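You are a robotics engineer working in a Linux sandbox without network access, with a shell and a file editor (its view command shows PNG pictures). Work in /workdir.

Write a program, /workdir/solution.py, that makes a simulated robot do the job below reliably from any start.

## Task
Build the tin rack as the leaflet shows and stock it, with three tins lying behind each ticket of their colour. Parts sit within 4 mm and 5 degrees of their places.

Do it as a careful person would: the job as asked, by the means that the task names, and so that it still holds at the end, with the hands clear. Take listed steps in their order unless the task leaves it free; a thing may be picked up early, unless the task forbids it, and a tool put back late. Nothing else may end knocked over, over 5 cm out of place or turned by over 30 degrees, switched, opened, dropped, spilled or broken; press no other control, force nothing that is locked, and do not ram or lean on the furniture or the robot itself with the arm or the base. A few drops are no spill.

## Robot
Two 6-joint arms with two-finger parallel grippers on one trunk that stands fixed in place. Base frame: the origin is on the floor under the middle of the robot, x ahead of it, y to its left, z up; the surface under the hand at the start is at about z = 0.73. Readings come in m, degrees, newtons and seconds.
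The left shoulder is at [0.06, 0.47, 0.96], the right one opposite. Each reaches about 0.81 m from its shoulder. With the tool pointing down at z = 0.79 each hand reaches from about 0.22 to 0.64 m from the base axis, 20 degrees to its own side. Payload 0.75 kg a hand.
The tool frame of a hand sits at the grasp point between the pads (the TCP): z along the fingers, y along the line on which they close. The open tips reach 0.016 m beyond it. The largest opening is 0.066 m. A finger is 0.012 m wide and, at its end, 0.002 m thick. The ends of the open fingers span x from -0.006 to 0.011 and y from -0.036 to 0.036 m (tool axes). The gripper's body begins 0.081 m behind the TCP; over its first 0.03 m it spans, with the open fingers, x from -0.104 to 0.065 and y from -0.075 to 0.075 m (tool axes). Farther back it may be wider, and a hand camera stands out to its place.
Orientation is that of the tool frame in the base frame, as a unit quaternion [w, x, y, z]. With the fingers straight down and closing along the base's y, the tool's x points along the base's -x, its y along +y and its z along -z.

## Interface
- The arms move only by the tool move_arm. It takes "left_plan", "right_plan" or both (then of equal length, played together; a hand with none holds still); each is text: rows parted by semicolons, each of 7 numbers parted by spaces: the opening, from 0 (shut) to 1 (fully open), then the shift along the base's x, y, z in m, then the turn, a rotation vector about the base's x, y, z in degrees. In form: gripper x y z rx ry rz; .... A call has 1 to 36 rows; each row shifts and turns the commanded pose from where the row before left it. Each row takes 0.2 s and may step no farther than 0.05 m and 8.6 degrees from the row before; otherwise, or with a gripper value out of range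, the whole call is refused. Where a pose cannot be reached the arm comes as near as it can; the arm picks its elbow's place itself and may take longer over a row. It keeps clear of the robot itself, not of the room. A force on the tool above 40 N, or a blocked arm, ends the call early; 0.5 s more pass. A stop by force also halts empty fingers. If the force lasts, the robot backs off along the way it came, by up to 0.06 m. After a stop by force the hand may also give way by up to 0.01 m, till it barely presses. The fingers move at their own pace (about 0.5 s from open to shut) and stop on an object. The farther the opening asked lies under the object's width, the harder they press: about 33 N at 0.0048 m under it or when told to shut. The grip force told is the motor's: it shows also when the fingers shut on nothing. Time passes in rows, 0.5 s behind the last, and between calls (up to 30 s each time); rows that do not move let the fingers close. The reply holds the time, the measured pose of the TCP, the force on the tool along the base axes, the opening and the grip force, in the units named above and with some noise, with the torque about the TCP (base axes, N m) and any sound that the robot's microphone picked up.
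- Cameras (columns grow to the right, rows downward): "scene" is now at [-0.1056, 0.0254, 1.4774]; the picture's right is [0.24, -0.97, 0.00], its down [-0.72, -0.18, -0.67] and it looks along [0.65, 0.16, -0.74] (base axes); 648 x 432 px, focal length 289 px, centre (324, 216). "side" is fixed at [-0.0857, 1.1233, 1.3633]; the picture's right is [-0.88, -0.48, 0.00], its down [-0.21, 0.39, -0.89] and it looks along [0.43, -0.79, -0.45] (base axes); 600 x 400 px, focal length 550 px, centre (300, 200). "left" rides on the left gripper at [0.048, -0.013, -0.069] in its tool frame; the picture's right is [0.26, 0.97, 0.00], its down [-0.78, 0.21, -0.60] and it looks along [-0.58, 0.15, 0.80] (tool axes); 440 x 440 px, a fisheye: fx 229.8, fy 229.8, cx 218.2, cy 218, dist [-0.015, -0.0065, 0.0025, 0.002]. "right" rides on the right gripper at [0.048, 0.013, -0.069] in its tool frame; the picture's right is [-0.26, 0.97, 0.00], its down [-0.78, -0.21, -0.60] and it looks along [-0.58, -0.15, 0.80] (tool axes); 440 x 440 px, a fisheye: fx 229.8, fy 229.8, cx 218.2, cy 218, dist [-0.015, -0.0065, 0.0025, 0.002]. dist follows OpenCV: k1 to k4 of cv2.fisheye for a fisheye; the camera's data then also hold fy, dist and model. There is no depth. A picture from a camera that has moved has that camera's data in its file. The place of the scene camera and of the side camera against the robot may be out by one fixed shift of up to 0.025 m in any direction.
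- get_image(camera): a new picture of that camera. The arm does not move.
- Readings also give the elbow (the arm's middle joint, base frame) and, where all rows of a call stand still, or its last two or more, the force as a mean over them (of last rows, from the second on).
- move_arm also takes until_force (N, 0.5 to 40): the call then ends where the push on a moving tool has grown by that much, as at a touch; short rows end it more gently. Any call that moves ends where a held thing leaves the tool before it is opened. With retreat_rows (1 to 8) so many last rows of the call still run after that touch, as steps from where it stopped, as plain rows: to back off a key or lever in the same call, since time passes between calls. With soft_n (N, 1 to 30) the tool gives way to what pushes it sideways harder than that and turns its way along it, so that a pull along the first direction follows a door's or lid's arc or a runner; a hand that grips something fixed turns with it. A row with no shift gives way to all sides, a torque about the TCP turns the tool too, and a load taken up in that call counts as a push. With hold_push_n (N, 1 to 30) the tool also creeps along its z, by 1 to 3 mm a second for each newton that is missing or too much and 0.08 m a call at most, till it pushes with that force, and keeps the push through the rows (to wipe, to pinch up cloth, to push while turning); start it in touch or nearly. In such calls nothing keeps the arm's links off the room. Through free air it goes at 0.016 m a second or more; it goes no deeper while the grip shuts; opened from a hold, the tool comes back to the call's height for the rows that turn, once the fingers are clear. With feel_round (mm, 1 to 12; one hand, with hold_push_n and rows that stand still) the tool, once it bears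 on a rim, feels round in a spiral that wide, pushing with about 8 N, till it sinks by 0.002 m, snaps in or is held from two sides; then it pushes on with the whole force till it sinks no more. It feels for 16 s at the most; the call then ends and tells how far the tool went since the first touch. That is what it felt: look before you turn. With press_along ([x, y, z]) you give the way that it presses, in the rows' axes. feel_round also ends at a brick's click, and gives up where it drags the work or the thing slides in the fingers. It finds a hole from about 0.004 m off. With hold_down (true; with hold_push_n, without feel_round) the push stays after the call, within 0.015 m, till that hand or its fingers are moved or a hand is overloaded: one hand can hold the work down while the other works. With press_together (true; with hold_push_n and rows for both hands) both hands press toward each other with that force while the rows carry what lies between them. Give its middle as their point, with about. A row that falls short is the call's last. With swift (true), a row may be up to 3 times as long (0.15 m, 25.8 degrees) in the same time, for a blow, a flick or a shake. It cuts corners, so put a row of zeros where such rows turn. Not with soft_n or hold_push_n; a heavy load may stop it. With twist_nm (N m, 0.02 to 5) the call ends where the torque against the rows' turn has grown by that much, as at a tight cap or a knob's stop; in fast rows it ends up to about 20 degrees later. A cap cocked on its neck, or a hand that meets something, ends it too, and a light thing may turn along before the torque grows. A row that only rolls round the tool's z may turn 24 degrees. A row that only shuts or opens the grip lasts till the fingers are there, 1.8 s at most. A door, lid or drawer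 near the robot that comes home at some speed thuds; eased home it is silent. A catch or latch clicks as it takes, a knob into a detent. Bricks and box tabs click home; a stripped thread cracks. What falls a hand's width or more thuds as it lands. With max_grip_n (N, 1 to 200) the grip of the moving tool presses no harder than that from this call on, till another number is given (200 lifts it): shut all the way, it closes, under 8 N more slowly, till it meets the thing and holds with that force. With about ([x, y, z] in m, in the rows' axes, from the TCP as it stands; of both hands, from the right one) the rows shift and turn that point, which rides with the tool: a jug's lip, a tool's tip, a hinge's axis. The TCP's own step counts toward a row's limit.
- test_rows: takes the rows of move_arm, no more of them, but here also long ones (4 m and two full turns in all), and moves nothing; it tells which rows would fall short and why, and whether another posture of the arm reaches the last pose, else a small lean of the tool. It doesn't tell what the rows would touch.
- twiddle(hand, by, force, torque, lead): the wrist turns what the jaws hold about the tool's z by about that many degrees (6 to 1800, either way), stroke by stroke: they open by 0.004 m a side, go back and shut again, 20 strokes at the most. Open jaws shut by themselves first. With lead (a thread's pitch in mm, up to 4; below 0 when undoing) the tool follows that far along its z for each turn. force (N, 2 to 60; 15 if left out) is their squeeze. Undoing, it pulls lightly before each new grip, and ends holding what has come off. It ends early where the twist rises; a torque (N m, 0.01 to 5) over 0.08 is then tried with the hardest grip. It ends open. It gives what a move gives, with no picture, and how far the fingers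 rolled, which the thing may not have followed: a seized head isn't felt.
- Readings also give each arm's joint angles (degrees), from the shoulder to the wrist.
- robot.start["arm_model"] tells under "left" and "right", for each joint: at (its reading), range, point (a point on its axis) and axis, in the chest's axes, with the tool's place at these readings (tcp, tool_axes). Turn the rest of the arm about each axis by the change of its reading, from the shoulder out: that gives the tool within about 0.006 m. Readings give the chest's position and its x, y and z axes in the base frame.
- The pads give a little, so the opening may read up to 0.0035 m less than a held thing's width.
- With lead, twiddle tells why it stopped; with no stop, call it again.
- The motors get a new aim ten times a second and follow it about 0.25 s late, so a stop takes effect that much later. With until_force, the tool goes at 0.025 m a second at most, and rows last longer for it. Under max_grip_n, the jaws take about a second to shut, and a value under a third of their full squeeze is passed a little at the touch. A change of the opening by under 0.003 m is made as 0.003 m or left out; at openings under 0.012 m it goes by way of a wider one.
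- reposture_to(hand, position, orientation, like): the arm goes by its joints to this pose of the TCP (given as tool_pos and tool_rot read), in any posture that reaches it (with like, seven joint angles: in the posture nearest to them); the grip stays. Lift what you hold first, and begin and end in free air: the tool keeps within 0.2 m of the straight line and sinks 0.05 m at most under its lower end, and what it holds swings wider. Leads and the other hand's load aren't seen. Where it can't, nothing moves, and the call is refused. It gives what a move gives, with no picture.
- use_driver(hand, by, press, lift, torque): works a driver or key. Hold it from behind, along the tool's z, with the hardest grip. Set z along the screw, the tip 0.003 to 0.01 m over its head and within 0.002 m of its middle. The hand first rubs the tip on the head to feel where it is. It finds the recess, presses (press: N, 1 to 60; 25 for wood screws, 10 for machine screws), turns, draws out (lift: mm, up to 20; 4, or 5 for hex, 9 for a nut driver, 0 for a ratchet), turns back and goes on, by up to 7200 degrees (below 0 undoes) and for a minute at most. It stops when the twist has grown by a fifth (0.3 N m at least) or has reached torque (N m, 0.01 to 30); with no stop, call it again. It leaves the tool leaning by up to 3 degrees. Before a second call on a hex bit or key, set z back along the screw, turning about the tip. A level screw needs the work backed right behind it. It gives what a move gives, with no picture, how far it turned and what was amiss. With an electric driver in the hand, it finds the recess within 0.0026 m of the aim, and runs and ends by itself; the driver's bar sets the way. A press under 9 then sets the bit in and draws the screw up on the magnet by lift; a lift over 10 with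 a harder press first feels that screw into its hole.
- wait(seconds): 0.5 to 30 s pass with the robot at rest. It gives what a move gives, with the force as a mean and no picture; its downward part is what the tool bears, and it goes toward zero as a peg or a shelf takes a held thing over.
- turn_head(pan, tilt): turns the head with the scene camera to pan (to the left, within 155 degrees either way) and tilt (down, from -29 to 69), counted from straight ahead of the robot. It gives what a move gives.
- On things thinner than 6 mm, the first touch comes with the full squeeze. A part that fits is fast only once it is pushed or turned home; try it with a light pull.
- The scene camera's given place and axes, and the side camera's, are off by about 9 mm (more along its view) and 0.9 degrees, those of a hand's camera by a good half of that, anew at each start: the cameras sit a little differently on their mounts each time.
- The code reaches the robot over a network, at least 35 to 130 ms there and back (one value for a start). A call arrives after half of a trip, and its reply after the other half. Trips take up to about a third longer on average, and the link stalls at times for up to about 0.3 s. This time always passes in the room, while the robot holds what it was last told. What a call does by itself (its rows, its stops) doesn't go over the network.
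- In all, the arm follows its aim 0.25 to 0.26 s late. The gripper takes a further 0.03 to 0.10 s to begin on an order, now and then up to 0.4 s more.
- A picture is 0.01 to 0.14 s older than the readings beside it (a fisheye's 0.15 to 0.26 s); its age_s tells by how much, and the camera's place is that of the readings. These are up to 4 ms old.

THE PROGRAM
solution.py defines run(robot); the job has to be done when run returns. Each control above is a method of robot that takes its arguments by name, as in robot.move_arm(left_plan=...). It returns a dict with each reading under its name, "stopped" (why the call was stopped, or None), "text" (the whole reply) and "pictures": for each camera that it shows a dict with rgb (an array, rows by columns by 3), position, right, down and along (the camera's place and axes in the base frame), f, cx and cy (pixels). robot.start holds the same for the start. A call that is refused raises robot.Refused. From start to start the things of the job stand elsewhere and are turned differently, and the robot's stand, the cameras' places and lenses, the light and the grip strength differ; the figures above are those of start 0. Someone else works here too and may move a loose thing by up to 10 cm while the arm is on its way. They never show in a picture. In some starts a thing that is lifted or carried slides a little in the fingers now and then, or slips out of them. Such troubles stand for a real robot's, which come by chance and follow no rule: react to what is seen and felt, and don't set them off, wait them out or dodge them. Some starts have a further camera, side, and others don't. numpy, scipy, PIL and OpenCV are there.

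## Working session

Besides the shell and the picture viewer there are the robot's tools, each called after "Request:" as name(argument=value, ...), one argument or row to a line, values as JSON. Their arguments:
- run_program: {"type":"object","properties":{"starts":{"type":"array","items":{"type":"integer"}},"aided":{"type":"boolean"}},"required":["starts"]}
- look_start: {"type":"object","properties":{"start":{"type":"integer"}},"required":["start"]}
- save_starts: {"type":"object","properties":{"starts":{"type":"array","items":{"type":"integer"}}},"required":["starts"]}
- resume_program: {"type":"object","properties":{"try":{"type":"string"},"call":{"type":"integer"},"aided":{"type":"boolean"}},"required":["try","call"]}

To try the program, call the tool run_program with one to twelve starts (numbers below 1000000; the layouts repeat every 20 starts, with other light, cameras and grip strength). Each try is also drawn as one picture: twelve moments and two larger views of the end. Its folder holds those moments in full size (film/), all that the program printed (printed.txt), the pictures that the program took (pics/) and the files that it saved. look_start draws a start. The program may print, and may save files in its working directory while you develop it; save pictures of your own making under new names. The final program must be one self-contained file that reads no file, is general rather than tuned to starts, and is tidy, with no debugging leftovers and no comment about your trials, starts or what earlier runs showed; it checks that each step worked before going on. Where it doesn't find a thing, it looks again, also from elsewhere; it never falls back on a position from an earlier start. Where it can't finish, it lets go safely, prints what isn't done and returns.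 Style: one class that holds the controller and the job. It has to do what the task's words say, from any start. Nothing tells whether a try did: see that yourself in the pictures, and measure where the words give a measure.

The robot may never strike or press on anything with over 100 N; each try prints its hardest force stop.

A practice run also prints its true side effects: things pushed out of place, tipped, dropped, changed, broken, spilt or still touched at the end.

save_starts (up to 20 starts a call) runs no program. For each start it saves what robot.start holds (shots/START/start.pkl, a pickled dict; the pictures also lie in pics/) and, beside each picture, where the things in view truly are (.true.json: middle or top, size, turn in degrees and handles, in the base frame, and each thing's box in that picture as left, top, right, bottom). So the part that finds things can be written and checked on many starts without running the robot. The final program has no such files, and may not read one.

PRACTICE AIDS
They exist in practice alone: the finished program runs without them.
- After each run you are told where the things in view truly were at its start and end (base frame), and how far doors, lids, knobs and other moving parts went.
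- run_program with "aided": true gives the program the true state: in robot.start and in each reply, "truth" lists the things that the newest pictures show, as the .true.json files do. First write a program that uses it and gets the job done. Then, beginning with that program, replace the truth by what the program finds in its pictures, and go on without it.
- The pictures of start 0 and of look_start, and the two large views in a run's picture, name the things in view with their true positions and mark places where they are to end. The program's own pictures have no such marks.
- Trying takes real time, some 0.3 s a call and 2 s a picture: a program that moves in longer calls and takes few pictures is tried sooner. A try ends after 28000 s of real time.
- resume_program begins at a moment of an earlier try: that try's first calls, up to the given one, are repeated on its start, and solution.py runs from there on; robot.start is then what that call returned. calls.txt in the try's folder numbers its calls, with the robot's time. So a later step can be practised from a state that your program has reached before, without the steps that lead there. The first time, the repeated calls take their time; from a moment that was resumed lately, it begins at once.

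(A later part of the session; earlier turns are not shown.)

```bash
cd /workdir; cat src/x_dev.py src/x_full.py
```

```text
# ---- development only
import pickle, time, copy, os
np.set_printoptions(linewidth=200, suppress=True, precision=1)
STATE = ('covariance', 'frames', 'arms', 'things', 'seated', 'head', 'random')
fmt = lambda d: '%s%s' % (d[:3] * 1e3, d[3:] / DEG)


class Counted:
    def __init__(s, robot, n=0):
        s.r = robot; s.start = robot.start; s.Refused = robot.Refused; s.n = n
    def __getattr__(s, k):
        f = getattr(s.r, k)
        def g(**kw):
            s.n += 1
            return f(**kw)
        return g


class Dev(RackBuilder):
    def __init__(s, robot):
        super().__init__(Counted(robot)); s.moves = []; s.notes = []; s.pics = 0; s.t0 = time.process_time(); s.out = open('dev.txt', 'w', buffering=1)
    def say(s, *a):
        print('[%d %.0f]' % (s.robot.n, s.reply['t']), *a, file=s.out)
    def state(s):
        d = {k: getattr(s, k) for k in STATE}
        d['things'] = {n: SimpleNamespace(**{**vars(t), 'shape': None}) for n, t in s.things.items()}
        d['views'] = {n: SimpleNamespace(camera=v.camera, focal=v.focal, centre=v.centre, dist=v.dist) for n, v in s.views.items()}
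        d['reply'] = {k: v for k, v in s.reply.items() if k != 'pictures'}
        return d
    def restore(s, d):
        for k, v in copy.deepcopy(d).items(): setattr(s, k, v)
        for t in s.things.values(): t.shape = SHAPES[t.kind]
        for a in s.arms.values():
            if not hasattr(a, 'width'): a.width = s.things[a.held].shape.width * MM if a.held else 0.0
        for n, v in getattr(s, 'views', {}).items():
            s.views[n] = make_view(dict(rgb=np.zeros((440, 440, 3) if v.dist is not None else (432, 648, 3)), cx=v.centre[0], cy=v.centre[1], dist=v.dist, f=v.focal), v.camera, {})
    def mark(s, tag):
        pickle.dump(s.state(), open('state_%d.pkl' % s.robot.n, 'wb')); s.say('MARK', tag)
    def take_picture(s, camera):
        r = s.robot.get_image(camera=camera); s.picture = r['pictures'][camera]; s.truth = r.get('truth')
        real = s.robot; s.robot = SimpleNamespace(get_image=lambda camera: r)
        v = super().take_picture(camera); s.robot = real
        return v
    def study(s, view, single=()):
        s.pics += 1; before = copy.deepcopy(s.state()); C = s.pose(view.camera); t = time.process_time()
        old = {n: s.frames[n].local for n in (*single, 'base')}
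        super().study(view, single)
        pickle.dump(dict(before=before, after=s.state(), picture=s.picture, camera=view.camera, single=single, matches=view.matches, call=s.robot.n, truth=s.truth), open('look_%d.pkl' % s.robot.n, 'wb'))
        f = lambda d: '%s%s' % (d[:3] * 1e3, d[3:] / DEG)
        s.say('look', view.camera.split()[0], '%.1fs' % (time.process_time() - t), 'cam', f(difference(C, s.pose(view.camera))),
              ' '.join('%s:%d/%.2f' % (n.replace(' ', ''), c, m) for n, (c, m) in view.matches.items() if c >= 25 and (m < 0.5 or n == 'base') or n in single),
              *[n + f(to_step(inv(old[n]) @ s.frames[n].local)) for n in old if abs(to_step(inv(old[n]) @ s.frames[n].local)).max() > 6e-4], 'off ' + fmt(s.offset(*s.way)) if s.way else '')
    def take_reply(s, r):
        super().take_reply(r)
        extra = [l for l in r['text'].split('\n') if l.split(':')[0] not in r and l.strip()]
        if r['stopped'] or extra: s.say('TEXT', r['stopped'], extra)
    def drive(s, hand, path, pace=1.0, touching=False):
        a = s.arms[hand]; q0 = a.angles; lag = a.lag; goal = path[-1] - a.error
        ok = super().drive(hand, path, pace, touching)
        e = difference(forward(a.shoulder, goal), forward(a.shoulder, a.angles))
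        s.moves.append(dict(hand=hand, q0=q0, path=np.array(path) - a.error, cmd=inverse(a.shoulder, a.aim)[0], q=a.angles, lag=lag, local=s.frames[a.held].local if a.held else None, shoulder=a.shoulder, touching=touching, held=a.held, pace=pace, force=s.reply[hand + '_contact_force'], call=s.robot.n))
        s.say(hand[0], 'touch' if touching else 'move', (s.pose(hand)[:3, 3] * 1e3).round().astype(int), 'err', e[:3] * 1e3, e[3:] / DEG, 'F', np.array(s.reply[hand + '_contact_force']), 'gap %.1f' % (a.gap * 1e3), '' if ok else 'FAILED', 'off ' + fmt(s.offset(*s.way)) if s.way and a.held else '')
        return ok
    def grip(s, hand, gap):
        super().grip(hand, gap)
        if gap == 0: s.say('shut', '%.1f' % (s.arms[hand].gap * 1e3))
    def describe(s, G):
        p = apply(G, PAD) * 1e3
        if edgewise(G): return 'u%.1f y%.1f z%.1f EDGE along %s' % (*p, G[:3, 2] * 10)
        return 'u%.1f y%.1f z%.1f p%.1f%s' % (*p, np.degrees(np.arctan2(G[0, 2], -G[2, 2])), 'f' if G[1, 1] < 0 else '')
    def take(s, hand, name, number, roll, *a):
        s.say('TAKE', hand, name, s.describe(s.grasps[s.things[name].kind].poses[number]), 'roll', roll); ok = super().take(hand, name, number, roll, *a)
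        s.say('took' if ok else 'MISSED', 'gap %.1f force %.0f' % (s.arms[hand].gap * 1e3, s.reply[hand + '_finger_force']), s.describe(inv(s.frames[name].local)) if ok else ''); return ok
    def place(s, hand, name, seat, way):
        s.say('PLACE', hand, name, s.describe(inv(s.frames[name].local))); s.way = (name, way); r = super().place(hand, name, seat, way); s.way = None; return r
    way = None
    def find_again(s, name, *g):
        s.mark('search ' + name); old = s.pose(name); ok = super().find_again(name, *g)
        s.say('FOUND' if ok else 'NOT FOUND', name, 'moved', fmt(difference(old, s.pose(name))), 'at', fmt(to_step(s.pose(name)))); s.notes.append('search %s@%d%s' % (name, s.robot.n, '' if ok else ' FAILED')); return ok
    def weigh_up(s, name, *a):
        r = super().weigh_up(name, *a); s.say('best fit', ' '.join('%.0f/%d' % (f.total, f.shown) for f in r), fmt(to_step(r[0].pose))); return r
    def slide(s, name, move, handle):
        s.mark('slide'); T = s.pose(name); s.say('SLIDE', name, fmt(to_step(T)), 'by', fmt(to_step(move)), handle); ok = super().slide(name, move, handle)
        s.say('SLID', ok, fmt(to_step(inv(T) @ s.pose(name)))); s.notes.append('slide %s@%d' % (name, s.robot.n)); return ok
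    def find_in_hand(s, view, name):
        old = s.describe(inv(s.frames[name].local)); super().find_in_hand(view, name); s.say('INHAND', name, old, '->', s.describe(inv(s.frames[name].local))); s.notes.append('inhand %s@%d' % (name, s.robot.n))
    def lose(s, hand, name):
        s.say('LOST', name); s.notes.append('slip %s@%d' % (name, s.robot.n)); super().lose(hand, name)
    def check_rack(s):
        s.mark('check'); before = dict(s.seated); ok = super().check_rack()
        s.say('CHECK', ok, [n for n in before if n not in s.seated])
        for n, T in before.items(): s.say('  final', n, fmt(s.offset(n, T)))
        return ok
    def bring(s, name, seat):
        s.mark('bring %s to y=%d' % (name, seat[1, 3] * 1e3)); t = s.reply['t']
        try: super().bring(name, seat)
        finally: s.say('DONE' if name in s.seated else 'NOT DONE', name, fmt(s.offset(name, seat)), '%.0fs' % (s.reply['t'] - t))
    def finish(s):
        pickle.dump(s.moves, open('moves.pkl', 'wb')); s.mark('end')
        print('cpu %.0f pics %d' % (time.process_time() - s.t0, s.pics), *s.notes)


def run(robot):
    b = Dev(robot)
    try:
        b.work()
        print('all done')
    except RuntimeError as e:
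        print('gave up:', e); b.say('GAVE UP', e)
        for c in ('left', 'right', 'scene'): b.look(c)
    finally:
        b.leave(); b.finish()
```

```bash
cd /workdir; cat > a_depth.py <<'E'
import re,glob,numpy as np,collections
out=collections.defaultdict(list)
for f in sorted(glob.glob('runs/01[2347]_*/dev.txt')):
    name=None;last=None
    for l in open(f):
        m=re.search(r'PLACE \w+ (\w+) \d+',l)
        if m: name=m.group(1);last=None
        m=re.search(r'touch .* off \[([^\]]*)\]',l)
        if m and name:
            z=float(m.group(1).split()[2]); last=(z,f.split('/')[1],l.split()[0]) if last is None or z<last[0] else last
        if name and ('DONE' in l or 'MARK' in l):
            if last: out[name].append(last)
            name=None
for k,v in out.items():
    z=np.array([a[0] for a in v]);print(k,len(z),np.percentile(z,[0,1,5,50,95,99,100]).round(1),sorted(v)[:4])
E
python a_depth.py; awk 'length>120{print FILENAME":"FNR": "length}' src/[1-9]*.py
```

```text
ramp 139 [-0.3 -0.2  0.1  0.5  0.9  1.2  1.3] [(-0.3, '014_start107', '[84'), (-0.3, '017_start212', '[90'), (-0.1, '017_start212', '[51'), (-0.0, '012_start57', '[74')]
divider 179 [-1.8 -1.4 -1.3 -0.6  1.2  2.3  2.4] [(-1.8, '012_start54', '[161'), (-1.6, '017_start212', '[109'), (-1.4, '012_start54', '[129'), (-1.4, '012_start55', '[129')]
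header 43 [-1.3 -1.2 -1.1 -0.2  0.9  1.5  1.7] [(-1.3, '012_start55', '[210'), (-1.1, '013_start73', '[188'), (-1.1, '014_start69', '[204'), (-1.0, '012_start45', '[182')]
ticket 130 [-5.1 -2.7 -0.8 -0.2  0.5  1.   1.3] [(-5.1, '017_start214', '[583'), (-3.1, '012_start45', '[220'), (-1.8, '017_start213', '[279'), (-1.7, '012_start48', '[227')]
tin 357 [-5.  -3.2 -1.7  0.2  2.2  2.8  4.8] [(-5.0, '017_start213', '[408'), (-4.6, '017_start216', '[468'), (-4.2, '014_start74', '[461'), (-3.5, '017_start210', '[438')]
src/20_shapes.py:262: 122
src/60_motion.py:58: 123
src/65_find.py:128: 122
src/80_job.py:24: 121
```

```bash
cd /workdir; cat src/10_geometry.py src/20_shapes.py
```

```text
"""Builds the tin rack and stocks it, with two arms and their cameras."""
from contextlib import contextmanager
from itertools import product
from types import SimpleNamespace

import cv2
import numpy as np
from numpy.lib.stride_tricks import sliding_window_view
from scipy.ndimage import minimum_filter
from scipy.optimize import linear_sum_assignment
from scipy.spatial import ConvexHull
from scipy.spatial.distance import cdist
from scipy.spatial.transform import Rotation

MM = 1e-3
DEG = np.pi / 180
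HANDS = ("left", "right")
OTHER = {"left": "right", "right": "left"}


# ---------------------------------------------------------------- rigid motions

def shift(x=0.0, y=0.0, z=0.0):
    """A translation; the arguments may be arrays."""
    x, y, z = np.broadcast_arrays(x, y, z)
    T = np.broadcast_to(np.eye(4), x.shape + (4, 4)).copy()
    T[..., 0, 3], T[..., 1, 3], T[..., 2, 3] = x, y, z
    return T


def turn(axis, angle):
    """A rotation about the axis 0, 1 or 2; the angle may be an array."""
    angle = np.asarray(angle, float)
    i, j = (axis + 1) % 3, (axis + 2) % 3
    T = np.broadcast_to(np.eye(4), angle.shape + (4, 4)).copy()
    T[..., i, i] = T[..., j, j] = np.cos(angle)
    T[..., j, i] = np.sin(angle)
    T[..., i, j] = -np.sin(angle)
    return T


def at(x, y, z, yaw=0):
    """A level pose, from mm and degrees."""
    return shift(x * MM, y * MM, z * MM) @ turn(2, yaw * DEG)


def inv(T):
    out = T.copy()
    out[..., :3, :3] = np.swapaxes(T[..., :3, :3], -1, -2)
    out[..., :3, 3] = -(out[..., :3, :3] @ T[..., :3, 3:])[..., 0]
    return out


def apply(T, points):
    return np.asarray(points) @ np.swapaxes(T[..., :3, :3], -1, -2) + (
        T[:3, 3] if T.ndim == 2 else T[..., None, :3, 3])


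def to_pose(step):
    """The pose made of a shift and a rotation vector."""
    T = shift(*step[:3])
    T[:3, :3] = Rotation.from_rotvec(step[3:]).as_matrix()
    return T


def to_step(T):
    return np.r_[T[:3, 3], Rotation.from_matrix(T[:3, :3]).as_rotvec()]


def difference(A, B):
    """Shift and rotation vector, in the outer axes, that take pose A to pose B."""
    return np.r_[B[:3, 3] - A[:3, 3], Rotation.from_matrix(B[:3, :3] @ A[:3, :3].T).as_rotvec()]


def moved(A, step):
    """The pose A after a shift and a turn about its own origin, both in the outer axes."""
    T = to_pose(step) @ A
    T[:3, 3] = A[:3, 3] + step[:3]
    return T


def blend(A, B, share):
    return moved(A, difference(A, B) * share)


def adjoint(T):
    """Takes a small shift and turn from the frame T to the outer frame."""
    A = np.kron(np.eye(2), T[:3, :3])
    A[:3, 3:] = np.cross(T[:3, 3], T[:3, :3].T).T
    return A


def unit(v):
    v = np.asarray(v, float)
    return v / (np.linalg.norm(v, axis=-1, keepdims=True) + 1e-12)


# ---------------------------------------------------------------- the arms

UPPER_ARM = (0.06, 0.3)
FOREARM = 0.3
WRIST_TO_TCP = 0.1997
JOINT_AXES = (2, 1, 1, 2, 1, 2)
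JOINT_LOW = np.array([-170, -100, 24, -165, 10, -170]) * DEG
JOINT_HIGH = np.array([170, 69, 172, 165, 122, 170]) * DEG
REAL_JOINTS = [0, 1, 3, 4, 5, 6]
FULL_GAP = 0.066
PAD = np.array([3, 0, 10]) * MM

# How far each joint trails its command, as a first guess and how sure that is: by an offset,
# by the lever of the hand's weight, by a load's torque, by friction, and by friction under weight.
LAG = np.array([[0, 0, 0.3, 0.30, 0], [0, 2.5, 0.32, 0.12, 1.38], [0, 2.0, 0.25, 0.14, 0.8],
                [0, 5.2, 0.6, 0.16, 0], [0, 2.0, 0.6, 0.12, 0], [0, 0, 0.6, 0.30, 0]]) * DEG
LAG_DOUBT = np.array([0.12, 0.4, 0.1, 0.08, 0.2]) * DEG
STICK_SLIP = 0.25 * DEG


def links(shoulder, q):
    """The frames after each of the six joints; the last one is the tool's."""
    q = np.asarray(q)
    steps = (shift(*shoulder), np.eye(4), shift(UPPER_ARM[0], 0, UPPER_ARM[1]),
             shift(z=FOREARM), np.eye(4), shift(z=WRIST_TO_TCP))
    frames, T = [], np.eye(4)
    for j, axis in enumerate(JOINT_AXES):
        T = T @ steps[j] @ turn(axis, q[..., j])
        frames.append(T)
    return frames


def forward(shoulder, q):
    return links(shoulder, q)[-1]


def jacobian(shoulder, q):
    """Shift and turn of the tool, in the base axes, for a turn of each joint."""
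    frames = links(shoulder, q)
    axes = np.array([T[:3, axis] for T, axis in zip(frames, JOINT_AXES)])
    levers = frames[-1][:3, 3] - np.array([T[:3, 3] for T in frames])
    return np.vstack([np.cross(axes, levers).T, axes.T])


def inverse(shoulder, T):
    """Joint angles with the elbow up and the wrist bent down, and the wrist's distance."""
    d = T[..., :3, 3] - WRIST_TO_TCP * T[..., :3, 2] - shoulder
    reach = np.linalg.norm(d, axis=-1)
    a, b, offset = np.hypot(*UPPER_ARM), FOREARM, np.arctan2(*UPPER_ARM)
    bend = np.arccos(np.clip((reach ** 2 - a * a - b * b) / (2 * a * b), -1, 1))
    q1 = np.arctan2(d[..., 1], d[..., 0])
    q2 = (np.arctan2(np.hypot(d[..., 0], d[..., 1]), d[..., 2]) - offset
          - np.arctan2(b * np.sin(bend), a + b * np.cos(bend)))
    q3 = offset + bend
    W = inv(turn(2, q1) @ turn(1, q2 + q3)) @ T
    q4 = np.arctan2(W[..., 1, 2], W[..., 0, 2])
    q5 = np.arccos(np.clip(W[..., 2, 2], -1, 1))
    q6 = np.arctan2(W[..., 2, 1], -W[..., 2, 0])
    return np.stack([q1, q2, q3, q4, q5, q6], -1), reach


def rise(shoulder, q, point):
    """How far a point of the tool's frame rises with a turn of each joint."""
    J = jacobian(shoulder, q)
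    return J[2] + np.cross(J[3:].T, forward(shoulder, q)[:3, :3] @ point)[:, 2]


def hand_pose(position, yaw=0.0, pitch=0.0, roll=0.0):
    """A tool pose with the fingers down, then leant back, leant sideways and turned (degrees)."""
    return (shift(*position) @ turn(2, yaw * DEG) @ turn(0, roll * DEG)
            @ turn(1, (180 - pitch) * DEG))


# ---------------------------------------------------------------- shapes
# Sizes are in mm. A part's x runs along it, its z up, and the fingers close along its y.

PLANES = 14
TABLE = 0.73
TRAY_FLOOR = 4
BASE_TOP = 16
POCKET_DEPTH = 12
TAB_DEPTH = 10
TICKET_DEPTH = 14
LANES = {"red": 81, "green": 0, "blue": -81}
SLOTS = (121.5, 40.5, -40.5, -121.5)
TIN_RADIUS = 27


def edge(a, b, face1, face2, dark=0, smooth=0, group=-1):
    """An edge from a to b; the faces are vectors across its two sides.

    dark is 1 where face 1 is the darker one and -1 where face 2 is. A smooth edge
    shows only as an outline. Edges of one group share their error in a picture.
    """
    return np.r_[np.r_[a, b, face1, face2] * MM, dark, smooth, group]


def extruded(outline, half):
    return [(x, y, z) for x, z in outline for y in (-half, half)]


def cuboid(xs, ys, zs):
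    return [(x, y, z) for x in xs for y in ys for z in zs]


def prism_edges(outline, half):
    """The edges of an outline in x and z that is drawn out along y."""
    outline = np.array(outline, float)
    after = np.roll(outline, -1, 0)
    sense = np.sign(np.sum(outline[:, 0] * after[:, 1] - outline[:, 1] * after[:, 0]))
    edges = []
    for z, a, b in zip(np.roll(outline, 1, 0), outline, after):
        dx, dz = unit(b - a) * 8 * sense
        for y in (-half, half):
            edges.append(edge((a[0], y, a[1]), (b[0], y, b[1]), (-dz, 0, dx), (0, -2 * y, 0)))
        edges.append(edge((a[0], -half, a[1]), (a[0], half, a[1]),
                          np.insert(b - a, 1, 0), np.insert(z - a, 1, 0)))
    return edges


def marking(corners, dark=0):
    """The edges of a rectangle that is painted on a face or sunk into it."""
    c = np.array(corners, float)
    edges = []
    for i in range(4):
        across = c[i - 1] - c[i]
        edges.append(edge(c[i], c[(i + 1) % 4], unit(across) * min(8, np.linalg.norm(across)),
                          -8 * unit(across), dark))
    return edges


def rectangle(x0, x1, y0, y1, z):
    return [(x0, y0, z), (x1, y0, z), (x1, y1, z), (x0, y1, z)]


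def patch(xs, ys, zs, colour, count=8):
    """Points on a grid that have one colour."""
    axes = [np.unique(np.linspace(v[0], v[-1], count)) for v in (xs, ys, zs)]
    return [(p, colour) for p in cuboid(*axes)]


def make_shape(edges, solids, colours=(), spacing=12, middle=(0, 0, 0),
               tilts=(0,), leans=(0,), yaws=range(-39, 40, 3), **facts):
    """Edges to see, convex solids that hide and collide, points on their skin, and the ways to lie on the table.

    What can be slid about has a wall to hold it by: the fingertips' pose there, and its thickness.
    """
    planes, skin = [], []
    for corners in solids:
        hull = ConvexHull(np.array(corners, float))
        faces = np.unique(hull.equations.round(6), axis=0) * [1, 1, 1, MM]
        planes.append(np.resize(faces, (PLANES, 4)))
        for a, b, c in hull.points[hull.simplices]:
            n = int(max(np.linalg.norm(v) for v in (a - b, b - c, c - a)) / spacing) + 1
            i, j = np.triu_indices(n + 1)
            skin.append(a + np.outer(i / n, b - a) + np.outer(1 - j / n, c - a))
    skin = np.vstack([np.vstack(solids)] + skin)
    first = np.unique(np.round(skin / spacing), axis=0, return_index=True)[1]
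    skin = skin[np.union1d(first, np.arange(sum(map(len, solids))))]
    edges = np.array(edges).reshape(-1, 15)
    edges[:, 14] = np.where(edges[:, 14] < 0, np.arange(len(edges)), edges[:, 14])
    rests = turn(1, np.array(leans) * DEG) @ turn(0, np.array(tilts) * DEG)[:, None] @ shift(*np.array(middle) * -MM)
    return SimpleNamespace(
        edges=edges, planes=np.array(planes), skin=skin * MM, middle=np.array(middle) * MM, rests=rests, yaws=yaws,
        bounds=np.array([(np.min(s, 0), np.max(s, 0)) for s in solids], float) * MM,
        spots=np.array([p for p, _ in colours], float).reshape(-1, 3) * MM,
        colours=[c for _, c in colours], **facts)


def make_part(edges, solids, colours, pads, spacing=12, **facts):
    """A shape that is carried; pads lists where the fingers may hold it, as (x, z, cost).

    Fallen on its side, it is held edgewise at one of its spans: (x, z, slant of the closing line, width).
    The hand may lean along it by the pitches, and sideways by the rolls, each with its cost.
    It comes free of its tray after a lift, and can catch on the rack at the ledges' heights.
    """
    usual = dict(pitches=range(-90, 91, 15), rolls={roll: roll ** 2 / 10 for roll in range(-15, 16, 5)},
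                 turnover=np.eye(4), lift=45,
                 tilts=range(-105, 106, 15), leans=range(-18, 19, 6), yaws=range(0, 360, 5))
    return make_shape(edges, solids, colours, spacing, pads=pads, **{**usual, **facts})


def ramp_top(x):
    return 16.8 + (x + 95.5) * 0.1803


def divider_top(x):
    return np.interp(x, (-106.7, -94.7, 76.5), (40.1, 52.1, 85.7))


def base_shape():
    outline = [(-123.7, 0), (120, 0), (120, BASE_TOP), (-123.7, BASE_TOP)]
    edges = prism_edges(outline, 135)
    edges.append(edge((-112.4, -135, BASE_TOP), (-112.4, 135, BASE_TOP), (8, 0, 0), (-8, 0, 0), 1))
    for y in LANES.values():
        edges += marking(rectangle(-108, 108, y - 25.5, y + 25.5, BASE_TOP))
    for y in SLOTS:
        for x in (-65, 45):
            edges += marking(rectangle(x - 20.5, x + 20.5, y - 3.3, y + 3.3, BASE_TOP), 1)
    colours = (patch((-100, 110), (-125, 125), (BASE_TOP,), "brown")
               + patch((-118,), (-125, 125), (BASE_TOP,), "white", 24)
               + patch((-140,), (-125, 125), (0,), "wood", 12)
               + patch((-100, 110), (-146,), (0,), "wood") + patch((-100, 110), (146,), (0,), "wood"))
    return make_shape(edges, [extruded(outline, 135)], colours, 40, wall=(at(-116, 0, 8, 90), 15.7))


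def tray_shape(first_clip):
    edges, x, y = [], 174.5, 139.2
    for z, inset in ((9, 0), (0, 1)):
        corners = np.array(rectangle(inset - x, x - inset, inset - y, y - inset, z), float)
        for i in range(4):
            a, b = corners[i], corners[(i + 1) % 4]
            along, inward = 16 * unit(b - a), 8 * unit(corners[i - 1] - a)
            edges.append(edge(a + along, b - along, inward, (0, 0, 9 - 2 * z), 1, 1))
    colours = patch((8 - x, x - 8), (8 - y, y - 8), (TRAY_FLOOR,), "teal", 16)
    for side in (-1, 1):
        colours += patch((-x, x), (side * (y + 12),), (0,), "wood", 12)
        for end in (-1, 1):
            colours += patch((end * (x + 15), end * (x + 70)), (side * (y - 25), side * (y - 8)), (0,), "not teal", 3)
    clips = [cuboid((first_clip, 163), ys, (0, 30)) for ys in ((72, 88), (-68, -52))]
    return make_shape(edges, [cuboid((2 - x, x - 2), (2 - y, y - 2), (0, TRAY_FLOOR))] + clips, colours, 60)


def leaflet_shape():
    half, top = 210, (110, 275)
    sheet = [(0, -half, 0), (0, half, 0), (top[0], half, top[1]), (top[0], -half, top[1])]
    colours = [((top[0] * s, y, top[1] * s), "white")
               for s in (0.04, 0.1, 0.3, 0.5) for y in np.linspace(12 - half, half - 12, 16)]
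    colours += patch((-15,), (-half, half), (0,), "wood", 24)
    for side in (-1, 1):
        colours += patch((0, 40), (side * (half + 20),), (0,), "wood", 6)
    return make_shape(marking(sheet, -1), [extruded([(0, 0), top, (top[0] + 60, 0)], half)], colours, 80)


def ramp_shape():
    wedge = [(-95.5, ramp_top(-95.5)), (107.5, ramp_top(107.5)), (107.5, 2.7)]
    lip = [(-107.5, 2.7), (-107.5, 58), (-95.5, 58)]
    edges = prism_edges(lip + wedge, 25) + marking(rectangle(-102.9, -100.1, -20.5, 20.5, 54), 1)
    solids = [extruded(wedge + [(-95.5, 2.7)], 25), extruded(lip + [(-95.5, 2.7)], 25)]
    colours = [((x, y, ramp_top(x)), "wood") for x in np.linspace(-80, 100, 8) for y in (-17, 17)]
    pads = [(x, ramp_top(x) - depth, cost) for x in np.arange(-26.5, 66, 13) for depth, cost in ((15, 0), (8, 0.3))]
    spans = [(x, ramp_top(x) / 2, -5.1, ramp_top(x) + 1) for x in (-25, 0, 25, 50)]
    return make_part(edges, solids, colours, pads, spans=spans, width=50, middle=(12.5, 0, 20), weight=2.2,
                     lift=30, ledges=[POCKET_DEPTH], rolls={0: 0, -5: 0.8, 5: 0.8, -10: 3, 10: 3},
                     wall=(at(-101.5, 0, 37, 90), 12))


def divider_shape():
    front = [(-106.7, 0), (-106.7, 40.1), (-94.7, 52.1), (76.5, 85.7), (92.8, 85.7), (95.75, 80.7)]
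    floor = [(95.75, 67.7), (102.45, 67.7)]
    back = [(102.45, 80.7), (105.4, 85.7), (116.3, 85.7), (116.3, 0)]
    tabs = [[(x + 20, 0), (x + 20, 1 - TAB_DEPTH), (x - 20, 1 - TAB_DEPTH), (x - 20, 0)] for x in (45, -65)]
    pieces = [front + [(95.75, 0)], floor + [(90, 0), (108, 0)], back + [(102.45, 0)]] + tabs
    colours = [((x, 0, divider_top(x)), "wood") for x in np.linspace(-90, 85, 10)]
    pads = [(x, divider_top(x) - depth, cost) for x in range(-85, 76, 20) for depth, cost in ((22, 0), (11, 0.25))]
    return make_part(prism_edges(front + floor + back + tabs[0] + tabs[1], 3), [extruded(p, 3) for p in pieces],
                     colours, pads, spans=[(45, -10, 90, 40), (-91, 26.4, -5.6, 53.5)], width=6, middle=(15, 0, 35),
                     weight=0.6, ledges=[TAB_DEPTH], wall=(at(5, 0, 46), 6))


def header_shape():
    outline, half = [(133.5, 0), (133.5, 56.5), (-133.5, 56.5), (-133.5, 0)], 3.33
    for x in SLOTS[::-1]:
        outline += [(x - 5.5, 0), (x - half, 6), (x - half, 17.5), (x + half, 17.5), (x + half, 6), (x + 5.5, 0)]
    label = [(-100, -3.2, 35.8), (100, -3.2, 35.8), (100, -3.2, 53), (-100, -3.2, 53)]
    solids = [cuboid((-133.5, 133.5), (-3, 3), (17.5, 56.5))]
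    solids += [cuboid(xs, (-3, 3), (0, 30))
               for xs in ((-133.5, -127), (-116, -46), (-35, 35), (46, 116), (127, 133.5))]
    pads = [(x, 56.5 - depth, cost) for x in range(-100, 101, 20) for depth, cost in ((18, 0), (9, 0.25))]
    colours = patch((-120, 120), (-3.2,), (26,), "wood", 10)
    return make_part(prism_edges(outline, 3) + marking(label, 1), solids, colours, pads,
                     spans=[(x, 28.2, 0, 56.5) for x in (-65, -15, 15, 65)], width=6, middle=(0, 0, 29),
                     weight=0.5, ledges=[35.5, 18], wall=(at(0, 0, 32), 6))


def ticket_shape():
    outline = [(-20, 36), (-20, 5), (-17, 0), (17, 0), (20, 5), (20, 36)]
    colours = sum((patch((-14, 14), (y,), (15, 21), "label", 3) for y in (-1.1, 1.1)), [])
    pads = [(x, z, cost + abs(x) / 60) for x in (-13, 0, 13) for z, cost in ((30, 0), (33, 0.5))]
    spans = [(0, 14, 90, 40), (-9, 18, 0, 36), (9, 18, 0, 36)]
    return make_part(prism_edges(outline, 1), [extruded(outline, 1)], colours, pads, 8, spans=spans,
                     width=2, middle=(0, 0, 18), weight=0.03, lift=35, ledges=[TICKET_DEPTH],
                     pitches=range(-90, 91, 10), leans=range(-30, 31, 15), yaws=range(0, 180, 12))


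def tin_shape():
    angles = np.arange(24) * 15 * DEG
    ring = np.c_[0 * angles, np.cos(angles), np.sin(angles)] * TIN_RADIUS
    x = np.array([1.0, 0, 0])
    edges = []
    for z, a, b in zip(np.roll(ring, 1, 0), ring, np.roll(ring, -1, 0)):
        edges.append(edge(a - 30 * x, a + 30 * x, 3 * (b - a), 3 * (z - a), smooth=1, group=len(edges)))
        for k, end in enumerate((-x, x)):
            edges.append(edge(a + 35 * end, b + 35 * end, -8 * end, -0.3 * a, group=1 + 3 * k))
            edges.append(edge(a + 24 * end, b + 24 * end, -8 * end, 3 * end, 1, group=2 + 3 * k))
            edges.append(edge(a + 26.6 * end, b + 26.6 * end, 3.5 * end, -3 * end, 1, group=3 + 3 * k))
    colours = [(a + s * x, "label") for a in ring[::2] for s in (-21, -12, 0, 12, 21)]
    pads = [(s, -2, cost) for s, cost in ((0, 0), (-15, 0.1), (15, 0.1), (-24, 0.8), (24, 0.8))]
    return make_part(edges, [np.vstack([ring[::2] - 35 * x, ring[::2] + 35 * x])], colours, pads, spans=[],
                     width=54, weight=1.7, pitches=(-90, -70, *range(-45, 46, 15), 70, 90), turnover=turn(0, np.pi),
                     lift=30, ledges=[48], tilts=(0,), leans=range(-90, 91, 10), yaws=range(-180, 0, 10))


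def finger_shape(side):
    corners = [(x, side * y, z) for z, xs, thick in ((16, (-3, 9), 2.5), (-45, (-24, 30), 30), (-81, (-19, 24), 30))
               for x in xs for y in (0, thick)]
    return make_shape([], [corners], spacing=7)


def palm_shape():
    return make_shape([], [cuboid((-20, 25), (-75, 75), (-97, -76)), cuboid((-104, -55), (-25, 25), (-130, -90)),
                           cuboid((-55, 28), (-30, 30), (-135, -97)), cuboid((-28, 28), (-30, 30), (-225, -135))],
                      spacing=16)


SHAPES = {
    "base": base_shape(), "leaflet": leaflet_shape(),
    "parts tray": tray_shape(74), "tins tray": tray_shape(95),
    "ramp": ramp_shape(), "divider": divider_shape(), "header": header_shape(),
    "ticket": ticket_shape(), "tin": tin_shape(),
}
TRAY_RIM = make_shape([], [cuboid(xs, ys, (0, 80)) for side in (-1, 1) for xs, ys in (
    ((side * 171, side * 172), (-137, 137)), ((-172, 172), (side * 136, side * 137)))], spacing=5000)
FINGERS = {side: finger_shape(side) for side in (-1, 1)}
PALM = palm_shape()
LENS = make_shape([], [cuboid((-12, 12), (-12, 12), (-14, 9)), cuboid((-30, 5), (-10, 10), (-40, -14))], spacing=10)
LENS_PLACE = np.array([48, 0, -69]) * MM
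HAND_BALLS = ((3, 3, 10, 8), (3, 5, -5, 13), (3, 8, -25, 20), (3, 10, -50, 28), (2, 0, -87, 26), (2, 50, -87, 26),
              (48, 13, -72, 17), (32, 0, -97, 22), (-80, 0, -110, 32), (-35, 0, -116, 28), (0, 0, -150, 38),
              (0, 0, -200, 38))
FOREARM_LINK = make_shape([], [cuboid((-27, 27), (-32, 32), (-25, 300))], spacing=40)
UPPER_LINK = make_shape([], [cuboid((-25, 45), (-45, 45), (-30, 325))], spacing=60)
MOUNTS = [[(60 + 115 * np.cos(angle), y + 115 * np.sin(angle), z) for angle in np.arange(8) * 45 * DEG for z in (0, 1020)]
          for y in (-470, 470)]
ROOM = make_shape([], [cuboid((-300, 190), (-900, 900), (0, 840)), cuboid((0, 1500), (-1500, 1500), (0, 730)), *MOUNTS],
                  spacing=5000)

# What each tray holds, and where.
KIT = {
    "parts tray": [("ramp", at(78 * i - 135.3, 21, TRAY_FLOOR, -90)) for i in range(3)]
    + [("ticket", at(78 * i - 135.3, -119, TRAY_FLOOR)) for i in range(3)]
    + [("divider", at(36 * i + 81.7, 4.4, TRAY_FLOOR + TAB_DEPTH, -90)) for i in range(3)],
    "tins tray": [("tin", at(84 * i - 134.6, 90 * j + 0.6, TRAY_FLOOR + TIN_RADIUS, -90))
                  for i in range(3) for j in (1, 0, -1)]
    + [("header", at(102, 0.6, TRAY_FLOOR + 0.4, -90)), ("divider", at(150.3, 5.4, TRAY_FLOOR + TAB_DEPTH, -90))],
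}
```

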